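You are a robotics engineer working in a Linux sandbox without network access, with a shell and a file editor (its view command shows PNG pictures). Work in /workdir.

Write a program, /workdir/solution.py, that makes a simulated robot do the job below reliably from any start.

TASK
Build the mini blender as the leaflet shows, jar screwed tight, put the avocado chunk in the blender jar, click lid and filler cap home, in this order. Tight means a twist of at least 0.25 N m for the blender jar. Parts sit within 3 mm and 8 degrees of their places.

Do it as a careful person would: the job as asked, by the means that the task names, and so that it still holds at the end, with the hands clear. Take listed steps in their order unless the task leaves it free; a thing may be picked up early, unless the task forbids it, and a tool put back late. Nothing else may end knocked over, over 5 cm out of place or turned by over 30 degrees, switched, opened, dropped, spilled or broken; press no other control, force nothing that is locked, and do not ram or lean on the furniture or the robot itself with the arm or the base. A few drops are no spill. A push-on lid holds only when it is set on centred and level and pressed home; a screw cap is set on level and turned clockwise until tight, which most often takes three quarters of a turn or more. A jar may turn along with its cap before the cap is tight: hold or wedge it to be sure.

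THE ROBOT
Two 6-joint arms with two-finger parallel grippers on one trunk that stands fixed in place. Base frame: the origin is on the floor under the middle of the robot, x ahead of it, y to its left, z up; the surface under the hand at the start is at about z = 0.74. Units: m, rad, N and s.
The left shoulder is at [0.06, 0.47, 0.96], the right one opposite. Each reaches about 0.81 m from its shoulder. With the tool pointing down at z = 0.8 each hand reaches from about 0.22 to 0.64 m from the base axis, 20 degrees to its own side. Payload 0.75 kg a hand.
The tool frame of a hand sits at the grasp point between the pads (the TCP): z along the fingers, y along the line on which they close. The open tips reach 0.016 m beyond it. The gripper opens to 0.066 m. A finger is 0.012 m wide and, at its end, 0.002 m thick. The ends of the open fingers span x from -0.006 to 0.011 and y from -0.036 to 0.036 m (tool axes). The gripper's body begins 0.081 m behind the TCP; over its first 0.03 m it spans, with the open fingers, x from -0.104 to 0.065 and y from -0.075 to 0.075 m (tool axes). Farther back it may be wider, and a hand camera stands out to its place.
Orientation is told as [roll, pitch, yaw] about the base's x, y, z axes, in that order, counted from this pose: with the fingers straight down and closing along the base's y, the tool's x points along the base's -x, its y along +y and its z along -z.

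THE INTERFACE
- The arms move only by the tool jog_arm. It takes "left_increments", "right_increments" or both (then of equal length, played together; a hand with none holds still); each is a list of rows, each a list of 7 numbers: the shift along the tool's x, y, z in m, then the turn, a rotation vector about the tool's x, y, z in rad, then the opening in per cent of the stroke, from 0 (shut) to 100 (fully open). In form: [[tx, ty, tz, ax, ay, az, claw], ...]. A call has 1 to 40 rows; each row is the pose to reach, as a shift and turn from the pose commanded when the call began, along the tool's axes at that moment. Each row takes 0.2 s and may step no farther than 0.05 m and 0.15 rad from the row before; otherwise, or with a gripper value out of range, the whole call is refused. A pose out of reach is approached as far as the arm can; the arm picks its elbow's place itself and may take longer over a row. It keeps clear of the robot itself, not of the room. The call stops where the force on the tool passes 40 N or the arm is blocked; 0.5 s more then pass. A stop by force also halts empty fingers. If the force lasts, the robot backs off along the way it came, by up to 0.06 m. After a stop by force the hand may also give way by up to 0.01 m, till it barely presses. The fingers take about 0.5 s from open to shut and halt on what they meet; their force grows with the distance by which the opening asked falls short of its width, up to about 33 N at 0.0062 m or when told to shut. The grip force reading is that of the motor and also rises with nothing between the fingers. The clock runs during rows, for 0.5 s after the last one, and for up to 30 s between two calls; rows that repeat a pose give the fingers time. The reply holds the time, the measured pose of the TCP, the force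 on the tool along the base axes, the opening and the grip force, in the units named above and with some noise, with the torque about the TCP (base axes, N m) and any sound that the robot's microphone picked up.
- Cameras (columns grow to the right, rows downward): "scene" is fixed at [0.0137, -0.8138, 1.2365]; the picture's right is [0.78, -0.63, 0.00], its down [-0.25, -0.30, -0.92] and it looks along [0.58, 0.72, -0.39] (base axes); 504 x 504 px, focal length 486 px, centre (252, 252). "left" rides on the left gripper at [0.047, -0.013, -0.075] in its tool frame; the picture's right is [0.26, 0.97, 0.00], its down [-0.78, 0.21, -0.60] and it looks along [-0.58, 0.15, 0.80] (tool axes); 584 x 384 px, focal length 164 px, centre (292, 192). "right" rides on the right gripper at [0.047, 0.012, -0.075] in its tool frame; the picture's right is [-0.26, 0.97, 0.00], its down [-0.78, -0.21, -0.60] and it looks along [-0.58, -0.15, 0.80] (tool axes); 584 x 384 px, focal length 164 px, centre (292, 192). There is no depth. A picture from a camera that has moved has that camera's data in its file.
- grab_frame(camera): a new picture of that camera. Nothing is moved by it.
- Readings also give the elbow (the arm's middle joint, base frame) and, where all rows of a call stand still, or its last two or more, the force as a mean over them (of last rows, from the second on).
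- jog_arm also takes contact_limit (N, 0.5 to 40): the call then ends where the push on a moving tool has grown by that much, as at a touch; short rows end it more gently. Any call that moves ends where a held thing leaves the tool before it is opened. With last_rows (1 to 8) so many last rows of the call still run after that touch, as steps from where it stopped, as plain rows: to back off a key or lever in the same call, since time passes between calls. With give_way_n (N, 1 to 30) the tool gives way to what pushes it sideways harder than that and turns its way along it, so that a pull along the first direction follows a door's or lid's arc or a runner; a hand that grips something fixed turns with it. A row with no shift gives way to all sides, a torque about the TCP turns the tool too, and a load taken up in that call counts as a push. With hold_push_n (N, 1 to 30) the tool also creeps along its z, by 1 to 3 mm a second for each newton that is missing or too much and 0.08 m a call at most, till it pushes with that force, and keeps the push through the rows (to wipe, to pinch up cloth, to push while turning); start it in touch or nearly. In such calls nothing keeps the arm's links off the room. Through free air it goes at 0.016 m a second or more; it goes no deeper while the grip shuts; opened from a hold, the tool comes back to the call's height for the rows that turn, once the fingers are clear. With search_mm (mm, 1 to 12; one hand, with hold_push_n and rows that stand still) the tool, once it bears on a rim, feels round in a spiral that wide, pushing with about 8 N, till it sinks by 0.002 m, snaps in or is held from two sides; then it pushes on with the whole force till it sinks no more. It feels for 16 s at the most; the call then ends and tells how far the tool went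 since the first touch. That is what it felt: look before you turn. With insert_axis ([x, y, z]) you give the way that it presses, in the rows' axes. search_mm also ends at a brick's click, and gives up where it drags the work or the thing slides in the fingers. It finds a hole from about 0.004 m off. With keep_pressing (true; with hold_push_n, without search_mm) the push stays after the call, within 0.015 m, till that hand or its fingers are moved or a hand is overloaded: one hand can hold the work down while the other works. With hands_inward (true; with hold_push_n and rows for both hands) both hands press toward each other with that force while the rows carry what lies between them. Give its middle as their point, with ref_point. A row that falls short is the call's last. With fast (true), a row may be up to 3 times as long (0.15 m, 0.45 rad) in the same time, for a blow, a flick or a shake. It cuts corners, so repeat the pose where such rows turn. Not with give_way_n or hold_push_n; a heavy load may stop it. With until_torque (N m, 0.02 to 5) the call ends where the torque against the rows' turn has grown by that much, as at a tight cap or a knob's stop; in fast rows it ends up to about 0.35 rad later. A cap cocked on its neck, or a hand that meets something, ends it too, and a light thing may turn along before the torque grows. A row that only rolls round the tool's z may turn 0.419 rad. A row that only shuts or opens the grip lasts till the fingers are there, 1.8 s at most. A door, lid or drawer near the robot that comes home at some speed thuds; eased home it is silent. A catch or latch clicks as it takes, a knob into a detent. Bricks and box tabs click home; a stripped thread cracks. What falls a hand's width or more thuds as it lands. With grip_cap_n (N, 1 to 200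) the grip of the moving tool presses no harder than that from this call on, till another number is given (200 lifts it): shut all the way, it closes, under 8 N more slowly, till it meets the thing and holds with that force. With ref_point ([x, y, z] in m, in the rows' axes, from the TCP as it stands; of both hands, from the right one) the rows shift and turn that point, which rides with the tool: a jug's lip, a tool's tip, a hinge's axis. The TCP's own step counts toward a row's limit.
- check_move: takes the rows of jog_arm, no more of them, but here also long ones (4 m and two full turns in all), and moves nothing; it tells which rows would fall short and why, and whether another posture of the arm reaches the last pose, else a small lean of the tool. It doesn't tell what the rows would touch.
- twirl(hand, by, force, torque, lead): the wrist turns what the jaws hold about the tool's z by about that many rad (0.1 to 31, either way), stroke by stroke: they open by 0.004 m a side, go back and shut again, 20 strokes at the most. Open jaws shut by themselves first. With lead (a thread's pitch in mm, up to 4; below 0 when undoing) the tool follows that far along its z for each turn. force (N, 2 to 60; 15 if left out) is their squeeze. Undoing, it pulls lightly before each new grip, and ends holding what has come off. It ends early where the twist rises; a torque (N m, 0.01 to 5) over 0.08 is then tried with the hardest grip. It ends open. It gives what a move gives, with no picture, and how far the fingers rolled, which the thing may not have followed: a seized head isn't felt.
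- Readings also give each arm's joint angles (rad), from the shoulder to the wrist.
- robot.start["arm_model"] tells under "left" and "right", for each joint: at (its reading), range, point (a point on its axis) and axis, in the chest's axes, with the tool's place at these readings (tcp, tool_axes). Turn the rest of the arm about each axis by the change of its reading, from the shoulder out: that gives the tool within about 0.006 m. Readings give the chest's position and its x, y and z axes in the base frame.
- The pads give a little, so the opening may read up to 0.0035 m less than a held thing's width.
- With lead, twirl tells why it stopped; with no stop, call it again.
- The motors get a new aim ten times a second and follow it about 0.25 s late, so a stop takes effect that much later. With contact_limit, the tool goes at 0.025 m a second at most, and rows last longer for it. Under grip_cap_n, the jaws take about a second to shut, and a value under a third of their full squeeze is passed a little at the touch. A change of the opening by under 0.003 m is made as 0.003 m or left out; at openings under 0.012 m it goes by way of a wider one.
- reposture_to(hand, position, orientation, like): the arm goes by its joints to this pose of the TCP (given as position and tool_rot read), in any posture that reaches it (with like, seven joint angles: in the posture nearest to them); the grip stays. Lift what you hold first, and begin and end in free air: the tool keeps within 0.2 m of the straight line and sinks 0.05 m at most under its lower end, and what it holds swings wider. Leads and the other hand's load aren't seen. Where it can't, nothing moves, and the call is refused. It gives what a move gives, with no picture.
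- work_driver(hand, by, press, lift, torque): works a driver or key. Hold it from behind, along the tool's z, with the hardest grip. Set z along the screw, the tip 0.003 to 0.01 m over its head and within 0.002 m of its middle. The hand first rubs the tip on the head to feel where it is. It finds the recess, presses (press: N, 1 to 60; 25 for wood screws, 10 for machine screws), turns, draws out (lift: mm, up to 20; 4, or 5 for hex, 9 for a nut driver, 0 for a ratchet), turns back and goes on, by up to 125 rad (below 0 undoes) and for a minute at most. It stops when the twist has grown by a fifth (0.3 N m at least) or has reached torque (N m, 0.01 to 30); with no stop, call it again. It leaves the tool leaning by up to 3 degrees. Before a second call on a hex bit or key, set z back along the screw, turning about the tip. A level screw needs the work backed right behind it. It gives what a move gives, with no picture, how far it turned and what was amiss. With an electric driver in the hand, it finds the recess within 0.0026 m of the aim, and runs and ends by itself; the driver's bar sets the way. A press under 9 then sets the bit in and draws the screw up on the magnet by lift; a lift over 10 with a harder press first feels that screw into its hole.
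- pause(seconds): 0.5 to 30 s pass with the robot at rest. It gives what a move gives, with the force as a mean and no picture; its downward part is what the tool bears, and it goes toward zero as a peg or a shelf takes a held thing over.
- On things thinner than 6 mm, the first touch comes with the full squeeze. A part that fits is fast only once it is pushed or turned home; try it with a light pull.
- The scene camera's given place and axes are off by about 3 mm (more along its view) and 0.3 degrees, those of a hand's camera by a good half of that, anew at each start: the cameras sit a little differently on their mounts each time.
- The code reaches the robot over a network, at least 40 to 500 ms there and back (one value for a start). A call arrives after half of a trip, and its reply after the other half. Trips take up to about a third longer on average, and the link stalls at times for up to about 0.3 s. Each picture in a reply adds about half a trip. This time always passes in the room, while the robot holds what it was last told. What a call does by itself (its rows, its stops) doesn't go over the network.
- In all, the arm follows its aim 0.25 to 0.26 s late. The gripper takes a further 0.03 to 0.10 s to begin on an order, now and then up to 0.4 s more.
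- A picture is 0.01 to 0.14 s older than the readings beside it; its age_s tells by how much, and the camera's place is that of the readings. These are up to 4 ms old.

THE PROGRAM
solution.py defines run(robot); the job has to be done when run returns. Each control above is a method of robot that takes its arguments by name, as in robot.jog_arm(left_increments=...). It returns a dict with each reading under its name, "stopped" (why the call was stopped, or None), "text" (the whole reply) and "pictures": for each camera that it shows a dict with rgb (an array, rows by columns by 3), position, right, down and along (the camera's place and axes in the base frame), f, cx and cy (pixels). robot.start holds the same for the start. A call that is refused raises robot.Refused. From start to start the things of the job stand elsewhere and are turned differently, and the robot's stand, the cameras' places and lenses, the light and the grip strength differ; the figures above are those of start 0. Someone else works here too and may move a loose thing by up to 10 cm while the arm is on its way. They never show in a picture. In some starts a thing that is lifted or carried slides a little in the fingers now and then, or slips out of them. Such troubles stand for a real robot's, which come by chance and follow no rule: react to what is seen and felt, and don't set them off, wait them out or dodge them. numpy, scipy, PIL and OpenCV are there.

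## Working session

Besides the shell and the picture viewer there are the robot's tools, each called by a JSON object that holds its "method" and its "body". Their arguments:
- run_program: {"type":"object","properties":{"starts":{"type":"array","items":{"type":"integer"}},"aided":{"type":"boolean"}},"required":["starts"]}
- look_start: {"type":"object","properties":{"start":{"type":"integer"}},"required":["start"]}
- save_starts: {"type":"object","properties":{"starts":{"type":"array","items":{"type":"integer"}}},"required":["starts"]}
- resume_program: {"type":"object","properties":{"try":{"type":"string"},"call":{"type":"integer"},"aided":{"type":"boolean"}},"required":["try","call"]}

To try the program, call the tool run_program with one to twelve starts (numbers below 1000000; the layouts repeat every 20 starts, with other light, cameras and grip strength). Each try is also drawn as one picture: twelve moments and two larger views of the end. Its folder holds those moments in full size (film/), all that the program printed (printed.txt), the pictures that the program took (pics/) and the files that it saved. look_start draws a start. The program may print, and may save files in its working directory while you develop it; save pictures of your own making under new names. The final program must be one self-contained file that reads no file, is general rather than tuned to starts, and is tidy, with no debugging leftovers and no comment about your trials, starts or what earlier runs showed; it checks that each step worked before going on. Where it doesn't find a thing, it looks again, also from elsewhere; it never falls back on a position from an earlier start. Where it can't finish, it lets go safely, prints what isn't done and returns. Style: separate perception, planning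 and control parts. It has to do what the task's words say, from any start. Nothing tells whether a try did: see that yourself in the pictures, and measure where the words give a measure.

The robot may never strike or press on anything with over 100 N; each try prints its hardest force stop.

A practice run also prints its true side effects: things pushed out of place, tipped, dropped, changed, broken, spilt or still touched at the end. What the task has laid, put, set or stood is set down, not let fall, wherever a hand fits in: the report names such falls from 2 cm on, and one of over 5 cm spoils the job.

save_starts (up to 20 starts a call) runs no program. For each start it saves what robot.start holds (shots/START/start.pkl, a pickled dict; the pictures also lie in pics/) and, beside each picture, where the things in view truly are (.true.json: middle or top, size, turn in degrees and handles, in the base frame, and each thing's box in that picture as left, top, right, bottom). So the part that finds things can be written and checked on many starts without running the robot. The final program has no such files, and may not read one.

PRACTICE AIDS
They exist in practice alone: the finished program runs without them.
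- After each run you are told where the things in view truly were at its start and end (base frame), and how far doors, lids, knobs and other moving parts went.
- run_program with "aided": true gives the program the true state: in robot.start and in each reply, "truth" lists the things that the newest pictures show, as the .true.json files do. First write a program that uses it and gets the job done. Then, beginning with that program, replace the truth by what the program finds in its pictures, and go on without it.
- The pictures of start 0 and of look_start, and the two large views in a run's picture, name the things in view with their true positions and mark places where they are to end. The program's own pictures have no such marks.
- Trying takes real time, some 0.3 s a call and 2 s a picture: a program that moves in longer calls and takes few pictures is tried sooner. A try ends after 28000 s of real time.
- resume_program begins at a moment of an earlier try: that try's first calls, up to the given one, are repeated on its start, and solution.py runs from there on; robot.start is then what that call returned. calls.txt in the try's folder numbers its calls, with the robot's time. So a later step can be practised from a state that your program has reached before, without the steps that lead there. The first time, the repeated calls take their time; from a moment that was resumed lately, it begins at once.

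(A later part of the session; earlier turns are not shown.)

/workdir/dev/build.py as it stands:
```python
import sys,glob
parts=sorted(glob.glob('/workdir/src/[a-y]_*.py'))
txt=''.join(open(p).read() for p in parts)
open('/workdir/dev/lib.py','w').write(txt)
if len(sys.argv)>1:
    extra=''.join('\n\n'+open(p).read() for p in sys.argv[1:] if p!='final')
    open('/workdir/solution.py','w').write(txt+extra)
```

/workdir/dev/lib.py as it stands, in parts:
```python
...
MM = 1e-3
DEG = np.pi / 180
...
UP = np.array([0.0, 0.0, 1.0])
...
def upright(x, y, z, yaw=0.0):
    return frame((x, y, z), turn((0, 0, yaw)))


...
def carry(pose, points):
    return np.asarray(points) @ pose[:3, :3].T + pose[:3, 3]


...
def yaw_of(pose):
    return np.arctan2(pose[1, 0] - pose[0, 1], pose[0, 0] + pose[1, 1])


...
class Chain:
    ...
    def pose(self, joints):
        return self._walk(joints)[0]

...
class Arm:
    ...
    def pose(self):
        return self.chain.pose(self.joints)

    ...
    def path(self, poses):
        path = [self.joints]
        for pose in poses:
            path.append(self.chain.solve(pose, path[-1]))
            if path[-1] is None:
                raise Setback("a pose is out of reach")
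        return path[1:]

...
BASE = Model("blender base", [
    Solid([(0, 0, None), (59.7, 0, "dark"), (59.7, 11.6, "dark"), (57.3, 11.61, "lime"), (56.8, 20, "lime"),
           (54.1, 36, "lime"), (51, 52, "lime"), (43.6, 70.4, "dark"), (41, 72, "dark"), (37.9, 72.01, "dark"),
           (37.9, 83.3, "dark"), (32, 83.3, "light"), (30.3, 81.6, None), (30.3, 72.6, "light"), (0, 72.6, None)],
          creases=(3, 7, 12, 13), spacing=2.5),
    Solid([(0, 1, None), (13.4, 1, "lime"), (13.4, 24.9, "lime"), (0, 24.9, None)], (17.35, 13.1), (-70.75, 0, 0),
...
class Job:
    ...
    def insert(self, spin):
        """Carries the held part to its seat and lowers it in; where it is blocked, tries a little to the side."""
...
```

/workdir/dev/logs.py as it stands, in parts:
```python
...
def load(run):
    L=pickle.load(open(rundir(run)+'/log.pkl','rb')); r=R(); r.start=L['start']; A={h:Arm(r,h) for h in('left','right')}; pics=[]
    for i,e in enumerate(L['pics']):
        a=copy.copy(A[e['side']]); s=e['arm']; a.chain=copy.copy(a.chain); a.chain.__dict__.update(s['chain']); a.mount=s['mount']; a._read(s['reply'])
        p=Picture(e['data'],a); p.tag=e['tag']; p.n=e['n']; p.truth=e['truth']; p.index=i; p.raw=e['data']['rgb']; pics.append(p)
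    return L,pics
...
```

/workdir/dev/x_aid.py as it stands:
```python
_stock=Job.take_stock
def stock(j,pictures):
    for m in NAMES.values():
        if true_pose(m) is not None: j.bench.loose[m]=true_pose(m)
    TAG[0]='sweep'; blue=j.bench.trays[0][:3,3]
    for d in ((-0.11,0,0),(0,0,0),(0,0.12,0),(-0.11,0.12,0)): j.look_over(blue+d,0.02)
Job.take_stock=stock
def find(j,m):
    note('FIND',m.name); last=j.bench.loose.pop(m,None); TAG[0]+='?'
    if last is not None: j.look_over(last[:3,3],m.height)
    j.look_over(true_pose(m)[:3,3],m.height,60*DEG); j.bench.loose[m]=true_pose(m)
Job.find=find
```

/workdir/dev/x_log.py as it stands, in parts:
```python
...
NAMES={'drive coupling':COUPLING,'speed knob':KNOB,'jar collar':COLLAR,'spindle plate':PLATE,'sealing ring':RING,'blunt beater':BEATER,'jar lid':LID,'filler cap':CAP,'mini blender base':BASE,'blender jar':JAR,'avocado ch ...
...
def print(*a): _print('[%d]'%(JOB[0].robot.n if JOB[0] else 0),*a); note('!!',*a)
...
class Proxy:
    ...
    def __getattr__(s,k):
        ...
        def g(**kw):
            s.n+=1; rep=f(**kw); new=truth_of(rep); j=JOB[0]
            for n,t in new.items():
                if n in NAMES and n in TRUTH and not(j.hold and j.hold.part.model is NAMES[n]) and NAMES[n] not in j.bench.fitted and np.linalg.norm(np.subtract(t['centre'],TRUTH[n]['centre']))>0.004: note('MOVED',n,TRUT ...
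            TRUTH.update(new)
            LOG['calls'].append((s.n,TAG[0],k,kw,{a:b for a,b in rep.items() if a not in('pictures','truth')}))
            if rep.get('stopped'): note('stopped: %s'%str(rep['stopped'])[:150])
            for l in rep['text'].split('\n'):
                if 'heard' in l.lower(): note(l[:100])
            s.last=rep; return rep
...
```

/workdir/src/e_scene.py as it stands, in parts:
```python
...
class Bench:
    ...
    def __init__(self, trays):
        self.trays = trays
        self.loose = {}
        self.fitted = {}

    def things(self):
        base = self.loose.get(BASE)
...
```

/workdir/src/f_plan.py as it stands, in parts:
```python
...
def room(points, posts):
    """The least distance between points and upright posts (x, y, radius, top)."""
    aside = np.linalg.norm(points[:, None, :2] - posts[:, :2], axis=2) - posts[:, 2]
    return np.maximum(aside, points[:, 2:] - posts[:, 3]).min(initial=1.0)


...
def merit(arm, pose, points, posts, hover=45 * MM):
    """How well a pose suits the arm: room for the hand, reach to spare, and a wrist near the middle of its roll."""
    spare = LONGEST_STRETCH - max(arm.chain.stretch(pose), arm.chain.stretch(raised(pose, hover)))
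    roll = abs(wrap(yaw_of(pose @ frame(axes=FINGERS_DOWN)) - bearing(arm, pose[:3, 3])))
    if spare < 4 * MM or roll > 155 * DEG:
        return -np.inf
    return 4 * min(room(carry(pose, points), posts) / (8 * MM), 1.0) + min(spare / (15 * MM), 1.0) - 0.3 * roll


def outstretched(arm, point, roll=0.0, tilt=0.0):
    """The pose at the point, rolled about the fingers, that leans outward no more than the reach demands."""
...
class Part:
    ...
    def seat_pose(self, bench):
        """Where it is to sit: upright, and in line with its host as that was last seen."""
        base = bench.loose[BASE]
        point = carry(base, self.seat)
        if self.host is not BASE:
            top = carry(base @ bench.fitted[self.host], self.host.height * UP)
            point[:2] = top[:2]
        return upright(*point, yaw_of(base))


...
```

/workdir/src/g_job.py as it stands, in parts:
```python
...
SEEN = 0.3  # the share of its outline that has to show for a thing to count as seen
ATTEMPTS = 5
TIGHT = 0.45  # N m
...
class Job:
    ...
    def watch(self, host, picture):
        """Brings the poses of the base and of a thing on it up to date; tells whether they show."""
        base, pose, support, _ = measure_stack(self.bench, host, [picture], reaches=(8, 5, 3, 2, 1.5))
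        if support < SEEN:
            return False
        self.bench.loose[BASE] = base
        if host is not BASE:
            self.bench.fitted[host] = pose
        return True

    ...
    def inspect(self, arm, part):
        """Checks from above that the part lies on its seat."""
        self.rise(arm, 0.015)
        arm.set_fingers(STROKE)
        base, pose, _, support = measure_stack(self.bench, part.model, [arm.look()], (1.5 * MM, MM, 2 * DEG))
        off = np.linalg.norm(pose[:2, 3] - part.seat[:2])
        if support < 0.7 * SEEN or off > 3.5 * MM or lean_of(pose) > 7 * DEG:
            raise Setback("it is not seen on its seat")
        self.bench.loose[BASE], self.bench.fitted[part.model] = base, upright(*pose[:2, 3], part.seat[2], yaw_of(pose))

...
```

```bash
cd /workdir && cut -c1-170 runs/024_start0/notes.txt | head -150
```

```text
[0] ===== Look over the table t=0
[39] cal 0.14
[39] cal 0.88
[47] ===== Fit the drive coupling t=135
[47] place [371.1 -14.5 740. ] from [517.1 -29.5 740. ]
[52] see #20 blender base 0.81 [-1.4 -1.6 -0.7] err [-1.4 -1.6 -0.7] -0 tilt 0/0
[52] place [371.1 -16.1 739.3] from [515.7 -31.1 739.3]
[57] MOVED mini blender base [0.492, -0.029, 0.782] -> [0.48, -0.035, 0.782] yaw -89.0 -90.0 tilt 0
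[58] MOVED mini blender base [0.48, -0.035, 0.782] -> [0.467, -0.037, 0.782] yaw -90.0 -92.0 tilt 0
[59] MOVED mini blender base [0.467, -0.037, 0.782] -> [0.452, -0.036, 0.782] yaw -92.0 -93.0 tilt 0
[60] MOVED mini blender base [0.452, -0.036, 0.782] -> [0.433, -0.031, 0.782] yaw -93.0 -93.0 tilt 0
[61] MOVED mini blender base [0.433, -0.031, 0.782] -> [0.413, -0.025, 0.782] yaw -93.0 -92.0 tilt 0
[62] MOVED mini blender base [0.413, -0.025, 0.782] -> [0.396, -0.02, 0.782] yaw -92.0 -91.0 tilt 0
[63] MOVED mini blender base [0.396, -0.02, 0.782] -> [0.379, -0.017, 0.782] yaw -91.0 -90.0 tilt 0
[64] MOVED mini blender base [0.379, -0.017, 0.782] -> [0.362, -0.013, 0.782] yaw -90.0 -90.0 tilt 0
[65] MOVED mini blender base [0.362, -0.013, 0.782] -> [0.349, -0.013, 0.782] yaw -90.0 -90.0 tilt 0
[67] haul err [-10.2   1.9  -0.6]
[71] stack #21 blender base 0.79 0.79 [ 3.9 -1.2  0.4] on [0. 0. 0.] err [-1.5 -1.1 -0.3] -0 tilt 0/0
[71] plan left tilt 0 roll 0 room 13 [345.]
[76] see #22 drive coupling 1.00 [0.4 0.1 0.1] err [0.4 0.1 0.1] tilt 0/0
[81] held #23 0.74 [-1.5  0.2  1. ] [ 0.4 -0.3 -0. ] w22.3 
[85] held #24 0.62 [-0.5 -0.2  0.8] [ 0.6 -0.   0. ] w22.3 err [-0.6  0.5  0.1] tilt 0/0
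[85] stack #24 blender base 0.73 0.73 [0.1 1.6 1.2] on [0. 0. 0.] err [-1.4  0.5  0.9] -0 tilt 0/0
[87] held #25 0.28 [ 0.   0.  -0.9] [ 0.1 -0.4  0. ] w25.4 err [-0.6  0.9 -0.4] tilt 0/0
[87] stack #25 blender base 0.69 0.69 [-0.2  0.1  0.5] on [0. 0. 0.] err [-1.7  0.5  1.4] -0 tilt 0/0
[95] lower [ 0.2 -0.1  4.5] F9 w26.2
[96] press 10 z 80.7 F16
[97] press 15 z 79.6 F19
[98] press 20 z 79.1 F22
[99] heard: snap
[99] press 25 z 74.8 F24
[109] unsettled [-0.6 -0.5 -0.8]
[113] lower [-0.  -0.8  0.6] F10 w18.0
[114] press 20 z 87.8 F24
[120] stack #26 drive coupling 0.75 0.54 [-0.1 -0.3  0.2] on [-0.  -0.2 72.1] err [-1.4  0.4  1.8] tilt 1/1
[120] ===== Fit the speed knob t=249
[120] plan left tilt 0 roll -10 room 25 [0.]
[123] see #27 speed knob 0.85 [ 1.9 -0.2  0.2] err [ 1.9 -0.2  0.2] -1 tilt 0/0
[130] held #28 0.91 [ 0.4 -0.   0.1] [ 0.6  0.1 -1.1] w28.6 
[135] held #29 0.87 [ 0.   0.  -0.6] [-0.7 -0.8 -1.3] w28.6 err [0.8 0.8 0.8] -1 tilt 0/0
[135] stack #29 blender base 0.79 0.79 [0.5 0.4 0.1] on [0. 0. 0.] err [-1.2  0.6  1.7] -0 tilt 0/0
[137] held #30 0.89 [ 0.1  0.  -0.7] [-0.7 -0.7 -1. ] w28.6 err [0.8 0.2 0.3] -1 tilt 0/0
[137] stack #30 blender base 0.78 0.78 [-0.1  0.2 -0.1] on [0. 0. 0.] err [-1.3  0.8  1.6] -0 tilt 0/0
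[143] lower [ 1.7 -1.2  0.6] F10 w28.6
[144] press 10 z 32.4 F15
[145] heard: snap
[145] press 15 z 31.3 F18
[154] lower [0.1 0.3 0.9] F12 w11.8
[155] press 20 z 44.4 F28
[161] stack #31 speed knob 0.80 0.96 [ 0.  -0.4  0. ] on [-78.6  -0.1  26.4] err [-0.8  0.6  2.1] -1 tilt 2/0
[161] ===== Fit the jar collar t=310
[161] plan left tilt 0 roll 0 room 33 [0.]
[165] see #32 jar collar 0.75 [ 0.2 -0.   0.2] err [ 0.2 -0.   0.2] -0 tilt 0/0
[171] held #33 0.75 [-0.  -0.1 -0.2] [ 0.2 -0.4  0.4] w57.4 
[174] stopped: stopped in row 9 (left hand): the held thing left the tool; the commanded pose is now the measured one
[175] !! Fit the jar collar: it slipped out of the fingers.
[178] plan left tilt 0 roll -80 room 2 [180.]
[181] see #34 jar collar 0.09 [ 1.6 -1.  -0.1] err [-55.    5.6  -0.1] -42 tilt 0/180
[181] FIND jar collar
[186] plan left tilt 3 roll 40 room 7 [0.]
[189] see #37 jar collar 0.70 [-0.9  0.9 -0.6] err [-0.9  0.9 -0.6] 1 tilt 0/180
[196] unsettled [ 1.1 -0.5  0.4]
[198] held #38 0.61 [ 0.5  0.2 -0.7] [ 0.1 -0.1  0.6] w58.1 
[202] held #39 0.53 [ 0.4 -0.  -0.4] [-0.3  0.6  1.2] w58.1 err [ 0.2  0.8 -0.6] 2 tilt 0/180
[202] stack #39 blender base 0.79 0.79 [-0.3 -0.1 -0. ] on [0. 0. 0.] err [-1.6  1.4  1.6] -0 tilt 0/0
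[204] held #40 0.47 [ 1.   0.  -0.9] [1.  3.1 3.1] w58.1 err [-0.2  0.  -0.3] 2 tilt 0/180
[204] stack #40 blender base 0.87 0.87 [-0.1 -0.2  0.1] on [0. 0. 0.] err [-1.7  1.1  1.7] -0 tilt 0/0
[212] lower [ 0.8 -0.2 -0.9] F10 w58.1
[218] stack #41 jar collar 0.65 0.44 [-0. -0.  0.] on [-0.3 -0.2 72.2] err [-0.6  1.4  1.4] 0 tilt 2/180
[218] ===== Fit the spindle plate t=398
[218] plan left tilt 3 roll 0 room 49 [345.]
[221] see #42 spindle plate 0.87 [ 0.6 -0.3  0.6] err [0.6 0.7 0.6] tilt 0/0
[227] held #43 0.90 [ 0.1  0.  -0.6] [-0.1 -0.1  0. ] w13.4 
[231] held #44 0.72 [-0.1  0.1  1.1] [-1.  -1.4  0.2] w13.4 err [-181.8 -263.   128.8] tilt 0/0
[231] stack #44 jar collar 0.65 0.34 [-0.2  0.3 -0.2] on [-1.6  0.6 71.9] err [-2.2  3.   0.8] -3 tilt 1/180
[233] held #45 0.70 [ 0.5  0.1 -0.1] [ 0.  -0.5 -0. ] w13.4 err [-182.5 -262.2  113.2] tilt 0/0
[233] stack #45 jar collar 0.72 0.36 [ 0.2 -0.3  0.1] on [-2.3  0.9 71.9] err [-2.5  2.8  0.9] -5 tilt 1/180
[239] unsettled [ 0.5 -1.3  3.5]
[243] lower [-0.   0.  15.2] F13 w13.4
[245] held #46 0.60 [ 1.2  0.2 -1.1] [ 0.5  0.5 -0.1] w13.4 err [-0.3  1.5  0.2] tilt 1/0
[245] stack #46 jar collar 0.70 0.35 [-0.1  0.1  0.1] on [-2.6  1.  71.9] err [-3.9  2.8  2. ] -6 tilt 1/180
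[251] unsettled [-0.1  0.2  0.1]
[256] lower [ 1.1 -1.4 16.2] F9 w13.4
[258] held #47 0.73 [-0.8 -0.5  1.1] [-0.1 -1.1  0. ] w13.4 err [-0.2  2.   1.4] tilt 0/1
[258] stack #47 jar collar 0.71 0.41 [ 0.1 -0.   0. ] on [-2.5  1.  71.9] err [-3.6  3.6  2. ] -6 tilt 1/180
[263] lower [-0.4 -0.6 14.5] F11 w13.4
[265] held #48 0.69 [ 0.2  0.1 -0.2] [ 0.2 -0.4 -0. ] w13.4 err [-0.1  1.7  0.1] tilt 0/2
[265] stack #48 jar collar 0.73 0.36 [0.  0.1 0.1] on [-2.7  1.4 71.9] err [-2.8  3.2  2.1] -6 tilt 1/180
[271] lower [ 0.5  0.1 14.5] F11 w13.4
[273] held #49 0.63 [ 1.   0.3 -1.3] [ 0.9  1.7 -0.1] w13.4 err [-0.4  1.9 -0.4] tilt 0/1
[273] stack #49 jar collar 0.69 0.20 [-0.1 -0.  -0.1] on [-2.9  1.7 71.8] err [-3.1  3.4  2. ] -6 tilt 1/180
[279] lower [ 0.4  0.3 15.9] F12 w13.4
[281] held #50 0.62 [ 2.1  1.  -1.6] [ 1.4 -3.1 -0.4] w13.4 err [-0.8  2.2  1.3] tilt 0/0
[281] stack #50 jar collar 0.70 0.28 [-0.1  0.2  0.1] on [-3.5  2.4 71.8] err [-4.9  5.3  2. ] -10 tilt 1/180
[291] lower [ 0.6  0.1 17.5] F11 w13.4
[291] !! Fit the spindle plate: it does not go in.
[301] lower [ 2.1 -0.6  1.5] F9 w13.4
[306] plan left tilt 0 roll 0 room 49 [345.]
[310] see #51 spindle plate 0.88 [ 2.8 -3.1  0.4] err [1.7 0.9 1. ] tilt 0/0
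[317] held #52 0.85 [-0.  -0.  -0.2] [ 0.1 -0.  -0. ] w13.4 
[321] held #53 0.77 [ 0.2 -0.   0.3] [ 0.8 -1.2  0. ] w13.4 err [1.1 1.2 0. ] tilt 0/0
[321] stack #53 jar collar 0.76 0.33 [ 0.2 -0.1 -0.1] on [-3.8  2.7 71.8] err [-3.9  5.4  2. ] -8 tilt 1/180
[323] held #54 0.82 [ 0.4 -0.  -0.5] [ 0.2  0.5 -0. ] w13.4 err [1.3 1.8 0.7] tilt 0/0
[323] stack #54 jar collar 0.72 0.29 [0.1 0.1 0. ] on [-3.7  3.  71.8] err [-3.7  5.8  2. ] -9 tilt 1/180
[332] lower [ 0.2 -0.  15.4] F9 w13.4
[334] held #55 0.79 [ 0.5 -0.2 -0.3] [ 1.5  0.  -0. ] w13.4 err [1.1 1.  1. ] tilt 0/0
[334] stack #55 jar collar 0.75 0.36 [-0.1  0.   0. ] on [-3.8  2.9 71.7] err [-3.9  5.7  1.9] -9 tilt 1/180
[340] unsettled [ 0.1  0.4 -0.1]
[344] lower [ 0.2 -0.3 15.1] F8 w13.4
[346] held #56 0.85 [ 0.5 -0.3 -0.4] [ 1.8  0.  -0. ] w13.4 err [ 2.3  0.6 14.2] tilt 0/0
[346] stack #56 jar collar 0.72 0.31 [-0.  -0.1 -0.1] on [-3.6  3.  71.7] err [-3.7  5.7  1.8] -8 tilt 1/180
[352] unsettled [ 0.4 -0.5  2. ]
[358] lower [ 1.3 -1.3 14.9] F12 w13.4
[360] held #57 0.77 [ 1.1  0.  -0.9] [ 0.9  1.7 -0. ] w13.4 err [0.8 1.1 0.5] tilt 1/1
[360] stack #57 jar collar 0.74 0.37 [-0.1 -0.   0.1] on [-3.6  3.3 71.7] err [-3.8  5.9  1.8] -9 tilt 1/180
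[369] lower [-0.3 -0.3 16.2] F7 w13.4
[371] held #58 0.78 [ 0.1 -0.1 -0.3] [ 0.4  0.6 -0. ] w13.4 err [1.  2.4 1.6] tilt 0/0
[371] stack #58 jar collar 0.75 0.41 [0.1 0.1 0. ] on [-3.8  3.5 71.7] err [-2.9  5.3  1.8] -8 tilt 1/180
[375] lower [ 0.4 -0.5 16.1] F7 w13.4
[377] held #59 0.75 [ 1.8  0.3 -3.3] [ 1.4  3.1 -0.2] w13.4 err [ 0.  -1.1  8.7] tilt 0/0
[377] stack #59 jar collar 0.74 0.40 [0.1 0.1 0.1] on [-3.4  4.5 71.6] err [-2.5  6.4  0.9] -9 tilt 1/180
[383] unsettled [-0.4 -0.5  0.3]
[385] lower [ 0.  -0.1 19.6] F10 w13.4
[385] !! Fit the spindle plate: it does not go in.
[395] lower [ 3.1 -2.2  3.1] F10 w13.4
[400] plan left tilt 0 roll 0 room 46 [345.]
[404] see #60 spindle plate 0.91 [-0.3 -4.8  0.1] err [ 1.8 -0.3  1.1] tilt 0/0
[412] held #61 0.88 [ 1.3 -0.1  0.4] [0.5 0.1 0. ] w13.4 
[416] held #62 0.71 [ 0.2 -0.2  2.2] [ 1.1 -3.2  0.1] w13.4 err [ 2.2 -1.   6.3] tilt 0/0
[416] stack #62 jar collar 0.74 0.36 [-0.1  0.1  0. ] on [-3.   5.1 71.6] err [-1.1  6.   1.9] -9 tilt 1/180
[418] held #63 0.79 [0.3 0.1 1.6] [-0.3  2.3  0. ] w13.4 err [2.  0.2 3.6] tilt 0/4
[418] stack #63 jar collar 0.80 0.42 [-0.3 -0.1  0.1] on [-2.8  5.6 71.7] err [-1.1  6.4  2. ] -8 tilt 1/180
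[424] lower [ 1.  -1.5 16.4] F13 w13.4
[426] held #64 0.81 [ 0.1 -0.1 -0.3] [0.2 0.7 0.1] w13.4 err [ 2.1 -0.6  1.5] tilt 0/1
[426] stack #64 jar collar 0.79 0.48 [ 0.3 -0.1 -0.1] on [-2.9  6.  71.8] err [-0.9  6.6  1.9] -7 tilt 1/180
[435] lower [-0.  -0.7 16.6] F10 w13.4
[436] !! Fit the spindle plate: it slipped out of the fingers.
[439] plan left tilt 0 roll -30 room -35 [15.]
[442] stopped: stopped in row 7 (left hand): the force on the tool passed its limit at 50 N (the readings are from after the stop); the commanded pose is now the mea
[443] !! Fit the spindle plate: the arm was stopped on its way.
[445] plan left tilt 0 roll -30 room -35 [15.]
[448] stopped: stopped in row 6 (left hand): the force on the tool passed its limit at 55 N (the readings are from after the stop); the commanded pose is now the mea
[449] !! Fit the spindle plate: the arm was stopped on its way.
[451] ===== Clear the hands t=722
[453] !! Not done: Fit the spindle plate; Fit the sealing ring; Fit the beater; Fit the blender jar; Screw the jar tight; Put the avocado chunk in; Fit the jar lid; Fit t
[453] cpu 21
```

View /workdir/runs/024_start0/film.png

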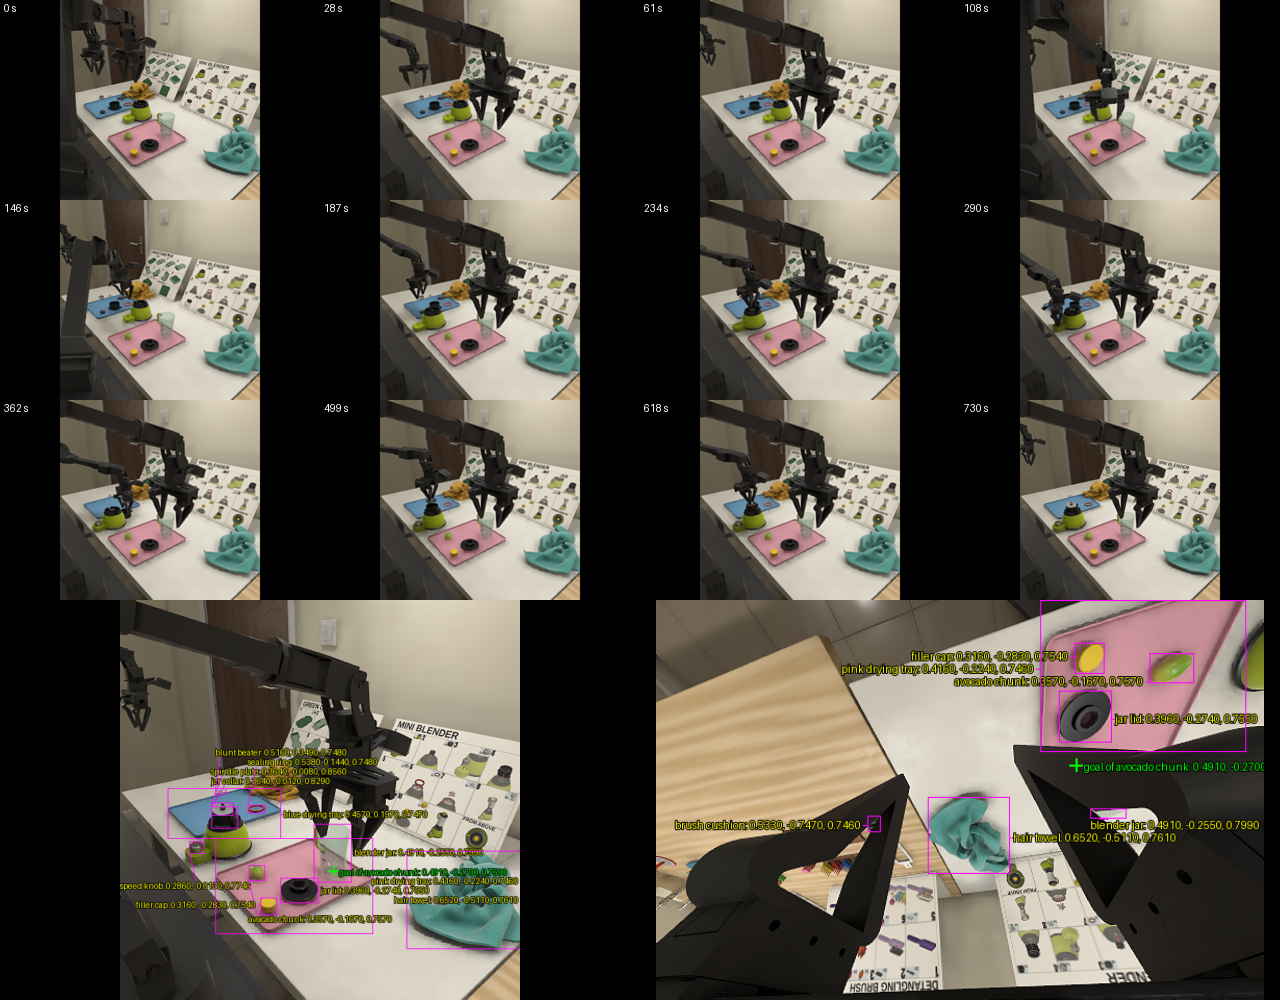

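```bash
cd /workdir && python3 - <<'E'
import sys; sys.path.insert(0,'dev')
from logs import *
L,pics=load(24)
for c in L['calls']:
    if 169<=c[0]<=176:
        print(c[0],c[2],len(c[3].get('left_increments',[])),c[4]['time_s'],c[4]['left_position'],c[4]['left_gripper_width'],c[4]['left_finger_force'])
        if c[0]==174: print(c[4]['text'][:900]); print(np.array(c[3]['left_increments'])[:,:3].T*1000)
print(pics[37].truth['jar collar']); print(pics[32].truth['jar collar'])
E
python3 dev/logs.py 24 32,33,37,38,41,44
```

```text
169 jog_arm 9 324.3 [0.4527, 0.147, 0.7756] 0.066 0.1
170 jog_arm 3 325.8 [0.4525, 0.1473, 0.7752] 0.0574 33.4Traceback (most recent call last):
  File "<stdin>", line 6, in <module>
KeyError: 'time_s'
```

View /tmp/a.png

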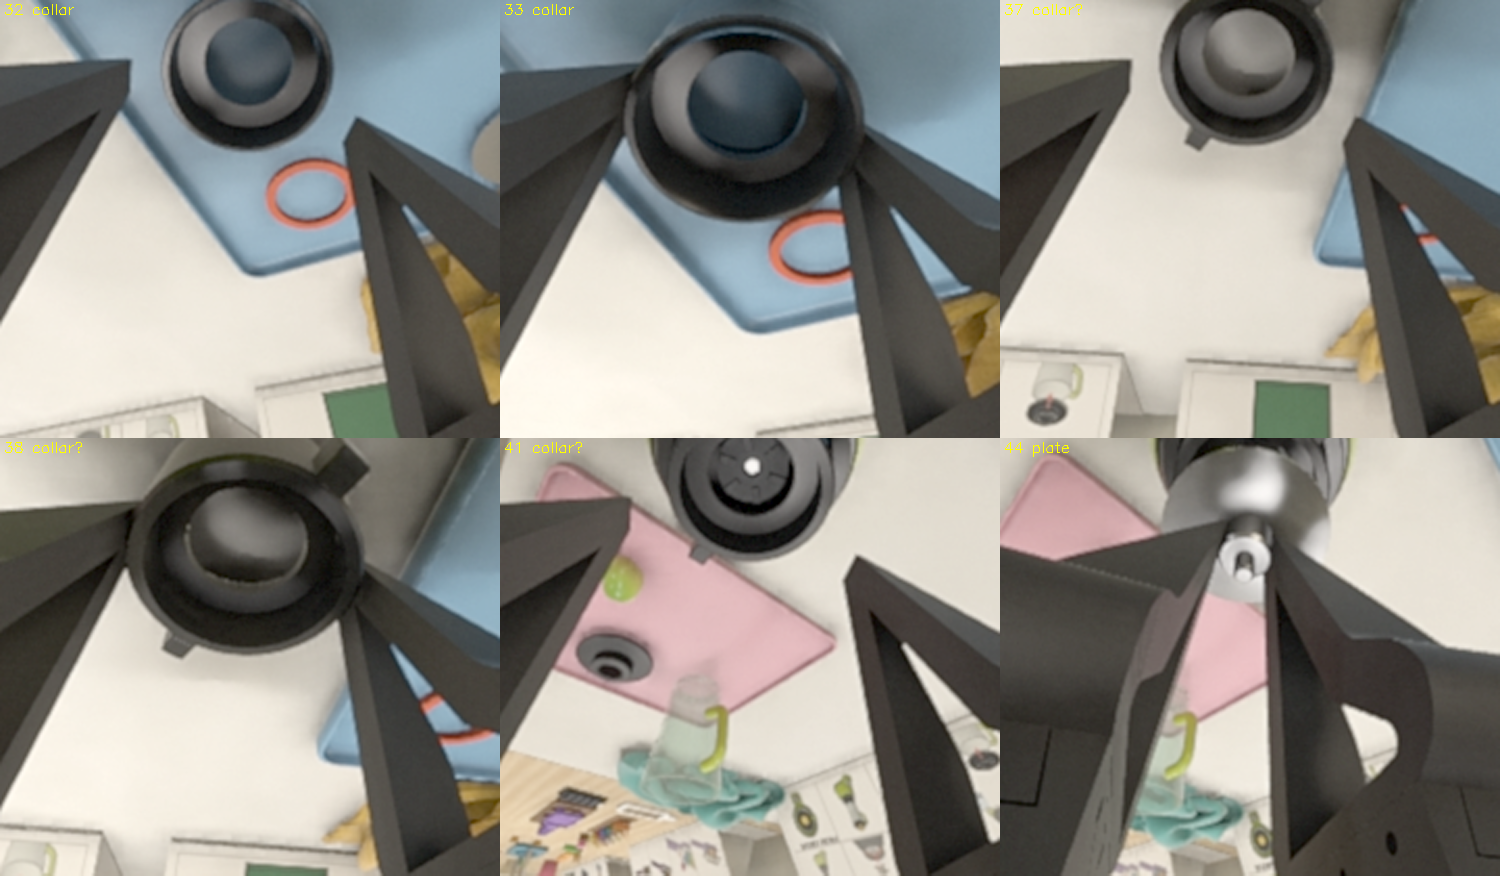

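```bash
cd /workdir && python3 - <<'E'
import sys; sys.path.insert(0,'dev')
from logs import *
L,pics=load(24)
for c in L['calls']:
    if 169<=c[0]<=176 and 'time_s' in c[4]:
        print(c[0],c[2],len(c[3].get('left_increments',[])),c[4]['time_s'],c[4]['left_position'],c[4]['left_gripper_width'],c[4]['left_finger_force'])
        if c[0]==174: print(c[4]['text'][:1200]); print(np.array(c[3]['left_increments'])[:,:3].T*1000)
print(pics[37].truth['jar collar']); print(pics[32].truth['jar collar'])
E
ls runs/024_start0 runs/024_start0/film; sed -n 170,178p runs/024_start0/calls.txt | cut -c1-200
```

```text
169 jog_arm 9 324.3 [0.4527, 0.147, 0.7756] 0.066 0.1
170 jog_arm 3 325.8 [0.4525, 0.1473, 0.7752] 0.0574 33.4
172 jog_arm 6 328.1 [0.4523, 0.1472, 0.8053] 0.0574 32.8
173 jog_arm 6 330.0 [0.4524, 0.1472, 0.8782] 0.0574 32.7
174 jog_arm 14 332.9 [0.4006, 0.0322, 0.8791] 0.0 23.1
time_s: 332.9
left_position: [0.4006, 0.0322, 0.8791]
left_tool_rot: [-0.021, 0.0, -1.489]
left_wrist_force: [2.4, -3.0, 2.1]
left_torque: [0.08, 0.03, 0.01]
left_gripper_width: 0.0
left_finger_force: 23.1
left_joint angles: [0.902, 0.82, 0.0, 0.89, 0.017, 1.443, -0.588]
left_elbow: [0.2209, 0.266, 1.1209]
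right_position: [0.3318, -0.4663, 0.9836]
right_tool_rot: [0.026, -0.019, -0.024]
right_wrist_force: [-0.6, -0.3, -0.6]
right_torque: [0.02, 0.0, 0.0]
right_gripper_width: 0.0658
right_finger_force: 0.1
right_joint angles: [-0.005, -0.264, 0.0, 2.112, 0.028, 1.274, 0.01]
right_elbow: [0.039, -0.4701, 1.265]
left joints allow a turn about the tool's z of: [2.443, -3.491]
chest position: [-0.0002, 0.0, 0.9599]
chest axes: [[1.0, 0.0, 0.0], [0.0, 1.0, 0.0], [0.0, 0.0, 1.0]]
stopped in row 9 (left hand): the held thing left the tool; the commanded pose is now the measured one
[[   1.4   -2.4   -8.2  -15.1  -22.4  -29.1  -34.7  -38.8  -41.3  -42.5  -42.9  -42.9  -42.9  -42.9]
 [  -2.6   -9.4  -20.5  -35.5  -53.8  -74.3  -95.9 -117.3 -137.1 -153.9 -166.8 -174.8 -177.5 -177.5]
 [  16.4   16.4   16.3   16.2   16.2   16.4   16.6   17.    17.4   17.8   18.1   18.3   18.4   18.4]]
175 reposture_to 0 333.8 [0.3999, 0.0328, 0.8799] 0.0 23.2
176 jog_arm 3 335.5 [0.4007, 0.0321, 0.879] 0.0658 0.1
{'name': 'jar collar', 'centre': [0.456, 0.028, 0.757], 'size': [0.074, 0.059, 0.035], 'yaw': -29.0, 'tilt': 180, 'foot_top_z': [0.74, 0.775]}
{'name': 'jar collar', 'centre': [0.45, 0.147, 0.762], 'size': [0.074, 0.059, 0.035], 'yaw': -30.0, 'tilt': 0, 'foot_top_z': [0.744, 0.78]}
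runs/024_start0:
calls.txt
film
film.png
log.pkl
notes.txt
pics
printed.txt
solution.py

runs/024_start0/film:
00_0s.png
01_28s.png
02_61s.png
03_108s.png
04_146s.png
05_187s.png
06_234s.png
07_290s.png
08_362s.png
09_499s.png
10_618s.png
11_730s.png
170 325.8 s jog_arm
171 326.0 s grab_frame
172 328.1 s jog_arm
173 330.0 s jog_arm
174 332.9 s jog_arm
175 333.8 s reposture_to
176 335.5 s jog_arm
177 336.4 s reposture_to
178 338.3 s jog_arm
```

```bash
cd /workdir && python3 - <<'E'
import re
p='src/e_scene.py'; s=open(p).read()
s=s.replace('''        self.fitted = {}

    def things''','''        self.fitted = {}  # the seats of the things on the base
        self.sitting = {}  # where on its seat each was last seen

    def things''')
open(p,'w').write(s)
p='src/f_plan.py'; s=open(p).read()
s=s.replace("top = carry(base @ bench.fitted[self.host], self.host.height * UP)","top = carry(base @ bench.sitting.get(self.host, bench.fitted[self.host]), self.host.height * UP)")
s=s.replace('''    if spare < 4 * MM or roll > 155 * DEG:
        return -np.inf
    return 4 * min(room(carry(pose, points), posts) / (8 * MM), 1.0) + min''','''    if spare < 4 * MM or roll > 155 * DEG:
        return -np.inf
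    gap = room(carry(pose, points), posts)
    if gap < -4 * MM:
        return -np.inf
    return 4 * min(gap / (8 * MM), 1.0) + min''')
open(p,'w').write(s)
p='src/g_job.py'; s=open(p).read()
s=s.replace('''        self.bench.loose[BASE] = base
        if host is not BASE:
            self.bench.fitted[host] = pose
        return True''','''        self.bench.loose[BASE], self.bench.sitting[host] = base, pose
        return True''')
s=s.replace("upright(*pose[:2, 3], part.seat[2], yaw_of(pose))","upright(*part.seat, yaw_of(pose))")
open(p,'w').write(s)
p='dev/x_log.py'; s=open(p).read()
s=s.replace("t['centre'],'yaw',TRUTH[n]['yaw'],t['yaw'],'tilt',t['tilt'])","t['centre'],'yaw',TRUTH[n]['yaw'],t['yaw'],'tilt',t['tilt'])").replace("if n in NAMES and n in TRUTH and not(","if n in NAMES and n in TRUTH and not(n=='mini blender base' and j.busy and j.busy.claw==0 and not j.hold) and not(")
open(p,'w').write(s)
E
sed -i 's/^ATTEMPTS = 5/ATTEMPTS = 3/' src/g_job.py; python3 dev/build.py dev/x_log.py dev/x_aid.py
```

```text
(no output)
```

{"method": "run_program", "body": {"starts": [1,2,3,4], "aided": true}}

```text
start 1: the program ran to its end; ended at 289 s after 143 calls; force stops 1, the hardest at 40 N; side effects: none; picture: runs/025_start1/film.png
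truly, at the start (base frame, m): jar collar middle [0.4, 0.197, 0.762], turned -30.0 degrees; spindle plate middle [0.495, 0.302, 0.758], turned -70.0 degrees; sealing ring middle [0.487, 0.195, 0.748], turned -90.0 degrees; drive coupling middle [0.32, 0.187, 0.751], turned -90.0 degrees; speed knob middle [0.459, 0.397, 0.748], turned -89.0 degrees; blunt beater middle [0.305, 0.282, 0.752], turned 125.0 degrees; blender jar middle [0.471, -0.231, 0.799], turned -92.0 degrees; avocado chunk middle [0.34, -0.139, 0.757], turned 113.0 degrees; blender jar top [0.47, -0.246, 0.759], turned 88.0 degrees; jar lid middle [0.375, -0.247, 0.755], turned -92.0 degrees; filler cap middle [0.295, -0.254, 0.754], turned -92.0 degrees; pink drying tray middle [0.397, -0.198, 0.746], turned -92.0 degrees; mini blender base middle [0.445, 0.022, 0.782], turned -90.0 degrees; blue drying tray middle [0.405, 0.247, 0.747], turned -90.0 degrees
truly, at the end (base frame, m): jar collar middle [0.4, 0.197, 0.762], turned -30.0 degrees; spindle plate middle [0.495, 0.302, 0.758], turned -70.0 degrees; sealing ring middle [0.487, 0.195, 0.748], turned -90.0 degrees; drive coupling middle [0.32, 0.187, 0.751], turned -90.0 degrees; speed knob middle [0.459, 0.397, 0.748], turned -89.0 degrees; blunt beater middle [0.305, 0.282, 0.752], turned 125.0 degrees; blender jar middle [0.471, -0.234, 0.799], turned -93.0 degrees; avocado chunk middle [0.341, -0.141, 0.757], turned 112.0 degrees; blender jar top [0.47, -0.249, 0.759], turned 87.0 degrees; jar lid middle [0.375, -0.249, 0.755], turned -93.0 degrees; filler cap middle [0.295, -0.255, 0.754], turned -93.0 degrees; blue drying tray middle [0.405, 0.247, 0.747], turned -90.0 degrees; hair towel middle [0.602, -0.461, 0.761], its own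 corners [[0.678, -0.385, 0.743], [0.61, -0.442, 0.743], [0.463, -0.407, 0.778], [0.566, -0.584, 0.746]], 28% lying open; pink drying tray middle [0.397, -0.2, 0.746], turned -93.0 degrees; yellow t-shirt middle [0.621, 0.283, 0.771], its own corners (two of the hem, then the upper outer ends) [[0.701, 0.287, 0.741], [0.629, 0.279, 0.741], [0.573, 0.381, 0.741], [0.677, 0.206, 0.741]], the middle of its top edge [0.538, 0.306, 0.746], 21% lying open; brush frame middle [0.623, -0.697, 0.744], turned 2.0 degrees
[81] Fit the drive coupling: the robot refused a move (row 9 steps farther than a row can; nothing moved).
[101] Fit the drive coupling: the fingers missed the base.
[139] Fit the drive coupling: the arm was stopped on its way.
[143] Not done: Fit the drive coupling; Fit the speed knob; Fit the jar collar; Fit the spindle plate; Fit the sealing ring; Fit the beater; Fit the blender jar; Screw the jar tight; Put the avocado chunk in; Fit the jar lid; Fit the filler cap.

start 2: the program ran to its end; ended at 392 s after 182 calls; force stops 3, the hardest at 58 N; side effects: none; picture: runs/025_start2/film.png
truly, at the start (base frame, m): jar collar middle [0.4, 0.097, 0.762], turned -30.0 degrees; spindle plate middle [0.495, 0.202, 0.758], turned -70.0 degrees; sealing ring middle [0.487, 0.095, 0.748], turned -90.0 degrees; drive coupling middle [0.32, 0.087, 0.751], turned -90.0 degrees; speed knob middle [0.357, 0.296, 0.748], turned 0.0 degrees; blunt beater middle [0.378, 0.223, 0.753], turned -179.0 degrees; blender jar middle [0.457, -0.323, 0.799], turned -96.0 degrees; avocado chunk middle [0.332, -0.224, 0.757], turned 109.0 degrees; blender jar top [0.455, -0.338, 0.759], turned 84.0 degrees; jar lid middle [0.36, -0.334, 0.755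], turned -96.0 degrees; filler cap middle [0.28, -0.336, 0.754], turned -96.0 degrees; mini blender base middle [0.445, -0.078, 0.782], turned -90.0 degrees; blue drying tray middle [0.405, 0.147, 0.747], turned -90.0 degrees; pink drying tray middle [0.385, -0.286, 0.746], turned -96.0 degrees
truly, at the end (base frame, m): jar collar middle [0.338, 0.157, 0.762], turned -34.0 degrees; spindle plate middle [0.495, 0.202, 0.758], turned -70.0 degrees; sealing ring middle [0.487, 0.095, 0.748], turned -90.0 degrees; drive coupling middle [0.32, 0.087, 0.751], turned -90.0 degrees; speed knob middle [0.357, 0.296, 0.748], turned 0.0 degrees; blender jar middle [0.459, -0.353, 0.799], turned -101.0 degrees; avocado chunk middle [0.35, -0.228, 0.757], turned 103.0 degrees; blender jar top [0.456, -0.368, 0.759], turned 79.0 degrees; jar lid middle [0.368, -0.339, 0.755], turned -102.0 degrees; filler cap middle [0.286, -0.333, 0.754], turned -102.0 degrees; pink drying tray middle [0.397, -0.296, 0.746], turned -103.0 degrees; hair towel middle [0.602, -0.561, 0.761], its own corners [[0.678, -0.485, 0.743], [0.61, -0.542, 0.743], [0.463, -0.507, 0.778], [0.566, -0.684, 0.746]], 28% lying open; blue drying tray middle [0.405, 0.147, 0.747], turned -90.0 degrees; brush cushion middle [0.483, -0.797, 0.746], turned -5.0 degrees
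[72] Fit the drive coupling: the arm was stopped on its way.
[109] Fit the drive coupling: the arm was stopped on its way.
[178] Fit the drive coupling: the arm was stopped on its way.
[182] Not done: Fit the drive coupling; Fit the speed knob; Fit the jar collar; Fit the spindle plate; Fit the sealing ring; Fit the beater; Fit the blender jar; Screw the jar tight; Put the avocado chunk in; Fit the jar lid; Fit the filler cap.

start 3: the program ran to its end; ended at 1075 s after 691 calls; force stops 0; side effects: none; picture: runs/025_start3/film.png
truly, at the start (base frame, m): jar collar middle [0.45, 0.297, 0.762], turned -30.0 degrees; spindle plate middle [0.545, 0.402, 0.758], turned -70.0 degrees; sealing ring middle [0.537, 0.295, 0.748], turned -90.0 degrees; drive coupling middle [0.37, 0.287, 0.751], turned -90.0 degrees; speed knob middle [0.466, 0.494, 0.748], turned -156.0 degrees; blunt beater middle [0.406, 0.424, 0.753], turned 103.0 degrees; blender jar middle [0.5, -0.137, 0.799], turned -90.0 degrees; avocado chunk middle [0.365, -0.051, 0.757], turned 115.0 degrees; blender jar top [0.5, -0.152, 0.759], turned 90.0 degrees; jar lid middle [0.405, -0.157, 0.755], turned -90.0 degrees; filler cap middle [0.325, -0.167, 0.754], turned -90.0 degrees; pink drying tray middle [0.425, -0.107, 0.746], turned -90.0 degrees; blue drying tray middle [0.455, 0.347, 0.747], turned -90.0 degrees; mini blender base middle [0.495, 0.122, 0.782], turned -90.0 degrees; yellow t-shirt middle [0.671, 0.383, 0.771], its own corners (two of the hem, then the upper outer ends) [[0.751, 0.387, 0.741], [0.679, 0.379, 0.741], [0.623, 0.481, 0.741], [0.727, 0.306, 0.741]], the middle of its top edge [0.588, 0.406, 0.746], 21% lying open
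truly, at the end (base frame, m): jar collar middle [0.369, 0.079, 0.829], turned -90.0 degrees; spindle plate middle [0.37, 0.079, 0.84], turned -120.0 degrees; sealing ring middle [0.37, 0.08, 0.835], turned -117.0 degrees; speed knob middle [0.29, 0.079, 0.774], turned -93.0 degrees; blunt beater middle [0.37, 0.079, 0.853], turned 62.0 degrees; blender jar middle [0.384, 0.082, 0.893], turned -169.0 degrees; avocado chunk middle [0.358, 0.073, 0.872], turned 134.0 degrees; blender jar top [0.369, 0.079, 0.853], turned 11.0 degrees; jar lid middle [0.369, 0.079, 0.953], turned -43.0 degrees; filler cap middle [0.369, 0.079, 0.968], turned -75.0 degrees; blue drying tray middle [0.456, 0.348, 0.747], turned -90.0 degrees; brush cushion middle [0.534, -0.597, 0.746], turned -5.0 degrees; yellow t-shirt middle [0.671, 0.383, 0.771], its own corners (two of the hem, then the upper outer ends) [[0.751, 0.387, 0.741], [0.679, 0.379, 0.741], [0.623, 0.481, 0.741], [0.727, 0.306, 0.741]], the middle of its top edge [0.588, 0.407, 0.746], 21% lying open; hair towel middle [0.652, -0.361, 0.761], its own corners [[0.728, -0.285, 0.743], [0.66, -0.342, 0.743], [0.513, -0.307, 0.778], [0.616, -0.483, 0.746]], 28% lying open; brush back middle [0.541, -0.788, 0.755], turned -90.0 degrees; brush frame middle [0.674, -0.596, 0.744], turned 2.0 degrees
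[430] Fit the blender jar: it does not go in.
[691] The job is done.

start 4: the program ran to its end; ended at 181 s after 77 calls; force stops 1, the hardest at 40 N; side effects: none; picture: runs/025_start4/film.png
truly, at the start (base frame, m): jar collar middle [0.4, 0.147, 0.762], turned -30.0 degrees; spindle plate middle [0.495, 0.252, 0.758], turned -70.0 degrees; sealing ring middle [0.487, 0.145, 0.748], turned -90.0 degrees; drive coupling middle [0.32, 0.137, 0.751], turned -90.0 degrees; speed knob middle [0.406, 0.264, 0.753], turned -17.0 degrees; blunt beater middle [0.322, 0.199, 0.752], turned -174.0 degrees; blender jar middle [0.448, -0.262, 0.799], turned -92.0 degrees; avocado chunk middle [0.317, -0.17, 0.757], turned 113.0 degrees; blender jar top [0.447, -0.277, 0.759], turned 88.0 degrees; jar lid middle [0.352, -0.278, 0.755], turned -92.0 degrees; filler cap middle [0.272, -0.285, 0.754], turned -92.0 degrees; mini blender base middle [0.445, -0.028, 0.782], turned -90.0 degrees; blue drying tray middle [0.405, 0.197, 0.747], turned -90.0 degrees; pink drying tray middle [0.374, -0.229, 0.746], turned -92.0 degrees; yellow t-shirt middle [0.621, 0.233, 0.771], its own corners (two of the hem, then the upper outer ends) [[0.701, 0.237, 0.741], [0.629, 0.229, 0.741], [0.573, 0.331, 0.741], [0.677, 0.156, 0.741]], the middle of its top edge [0.538, 0.256, 0.746], 21% lying open
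truly, at the end (base frame, m): jar collar middle [0.4, 0.147, 0.762], turned -30.0 degrees; spindle plate middle [0.495, 0.252, 0.758], turned -70.0 degrees; sealing ring middle [0.487, 0.145, 0.748], turned -90.0 degrees; drive coupling middle [0.32, 0.137, 0.751], turned -90.0 degrees; speed knob middle [0.406, 0.264, 0.753], turned -17.0 degrees; blunt beater middle [0.322, 0.199, 0.752], turned -174.0 degrees; blender jar middle [0.448, -0.262, 0.799], turned -92.0 degrees; avocado chunk middle [0.317, -0.17, 0.757], turned 113.0 degrees; blender jar top [0.447, -0.277, 0.759], turned 88.0 degrees; jar lid middle [0.352, -0.278, 0.755], turned -92.0 degrees; filler cap middle [0.272, -0.285, 0.754], turned -92.0 degrees; mini blender base middle [0.433, 0.005, 0.782], turned -86.0 degrees; blue drying tray middle [0.405, 0.197, 0.747], turned -90.0 degrees; pink drying tray middle [0.374, -0.229, 0.746], turned -92.0 degrees; yellow t-shirt middle [0.621, 0.233, 0.771], its own corners (two of the hem, then the upper outer ends) [[0.701, 0.237, 0.741], [0.629, 0.229, 0.741], [0.573, 0.331, 0.741], [0.677, 0.156, 0.741]], the middle of its top edge [0.538, 0.256, 0.746], 21% lying open; leaflet middle [0.824, 0.212, 0.873], turned -90.0 degrees
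[75] Fit the drive coupling: the arm was stopped on its way.
ile "solution.py", line 1805, in attempt
    step()
    ~~~~^^
  File "solution.py", line 1817, in <lambda>
    return f"Fit the {part.model.name}", lambda: self.fit(part)
                                                 ~~~~~~~~^^^^^^
  File "solution.py", line 1689, in fit
    self.draw_base()
    ~~~~~~~~~~~~~~^^
  File "solution.py", line 1561, in draw_base
    place = work_place(self.arms, self.bench)
  File "solution.py", line 1875, in g
    r=f(*a,**k); after(r,*a,**k); return r
  File "solution.py", line 1347, in work_place
    base, posts = bench.loose[BASE], bench.posts([BASE, *bench.fitted])
                  ~~~~~~~~~~~^^^^^^
KeyError: <<run_path>.Model object at 0x7f15e4b3bb10>
```

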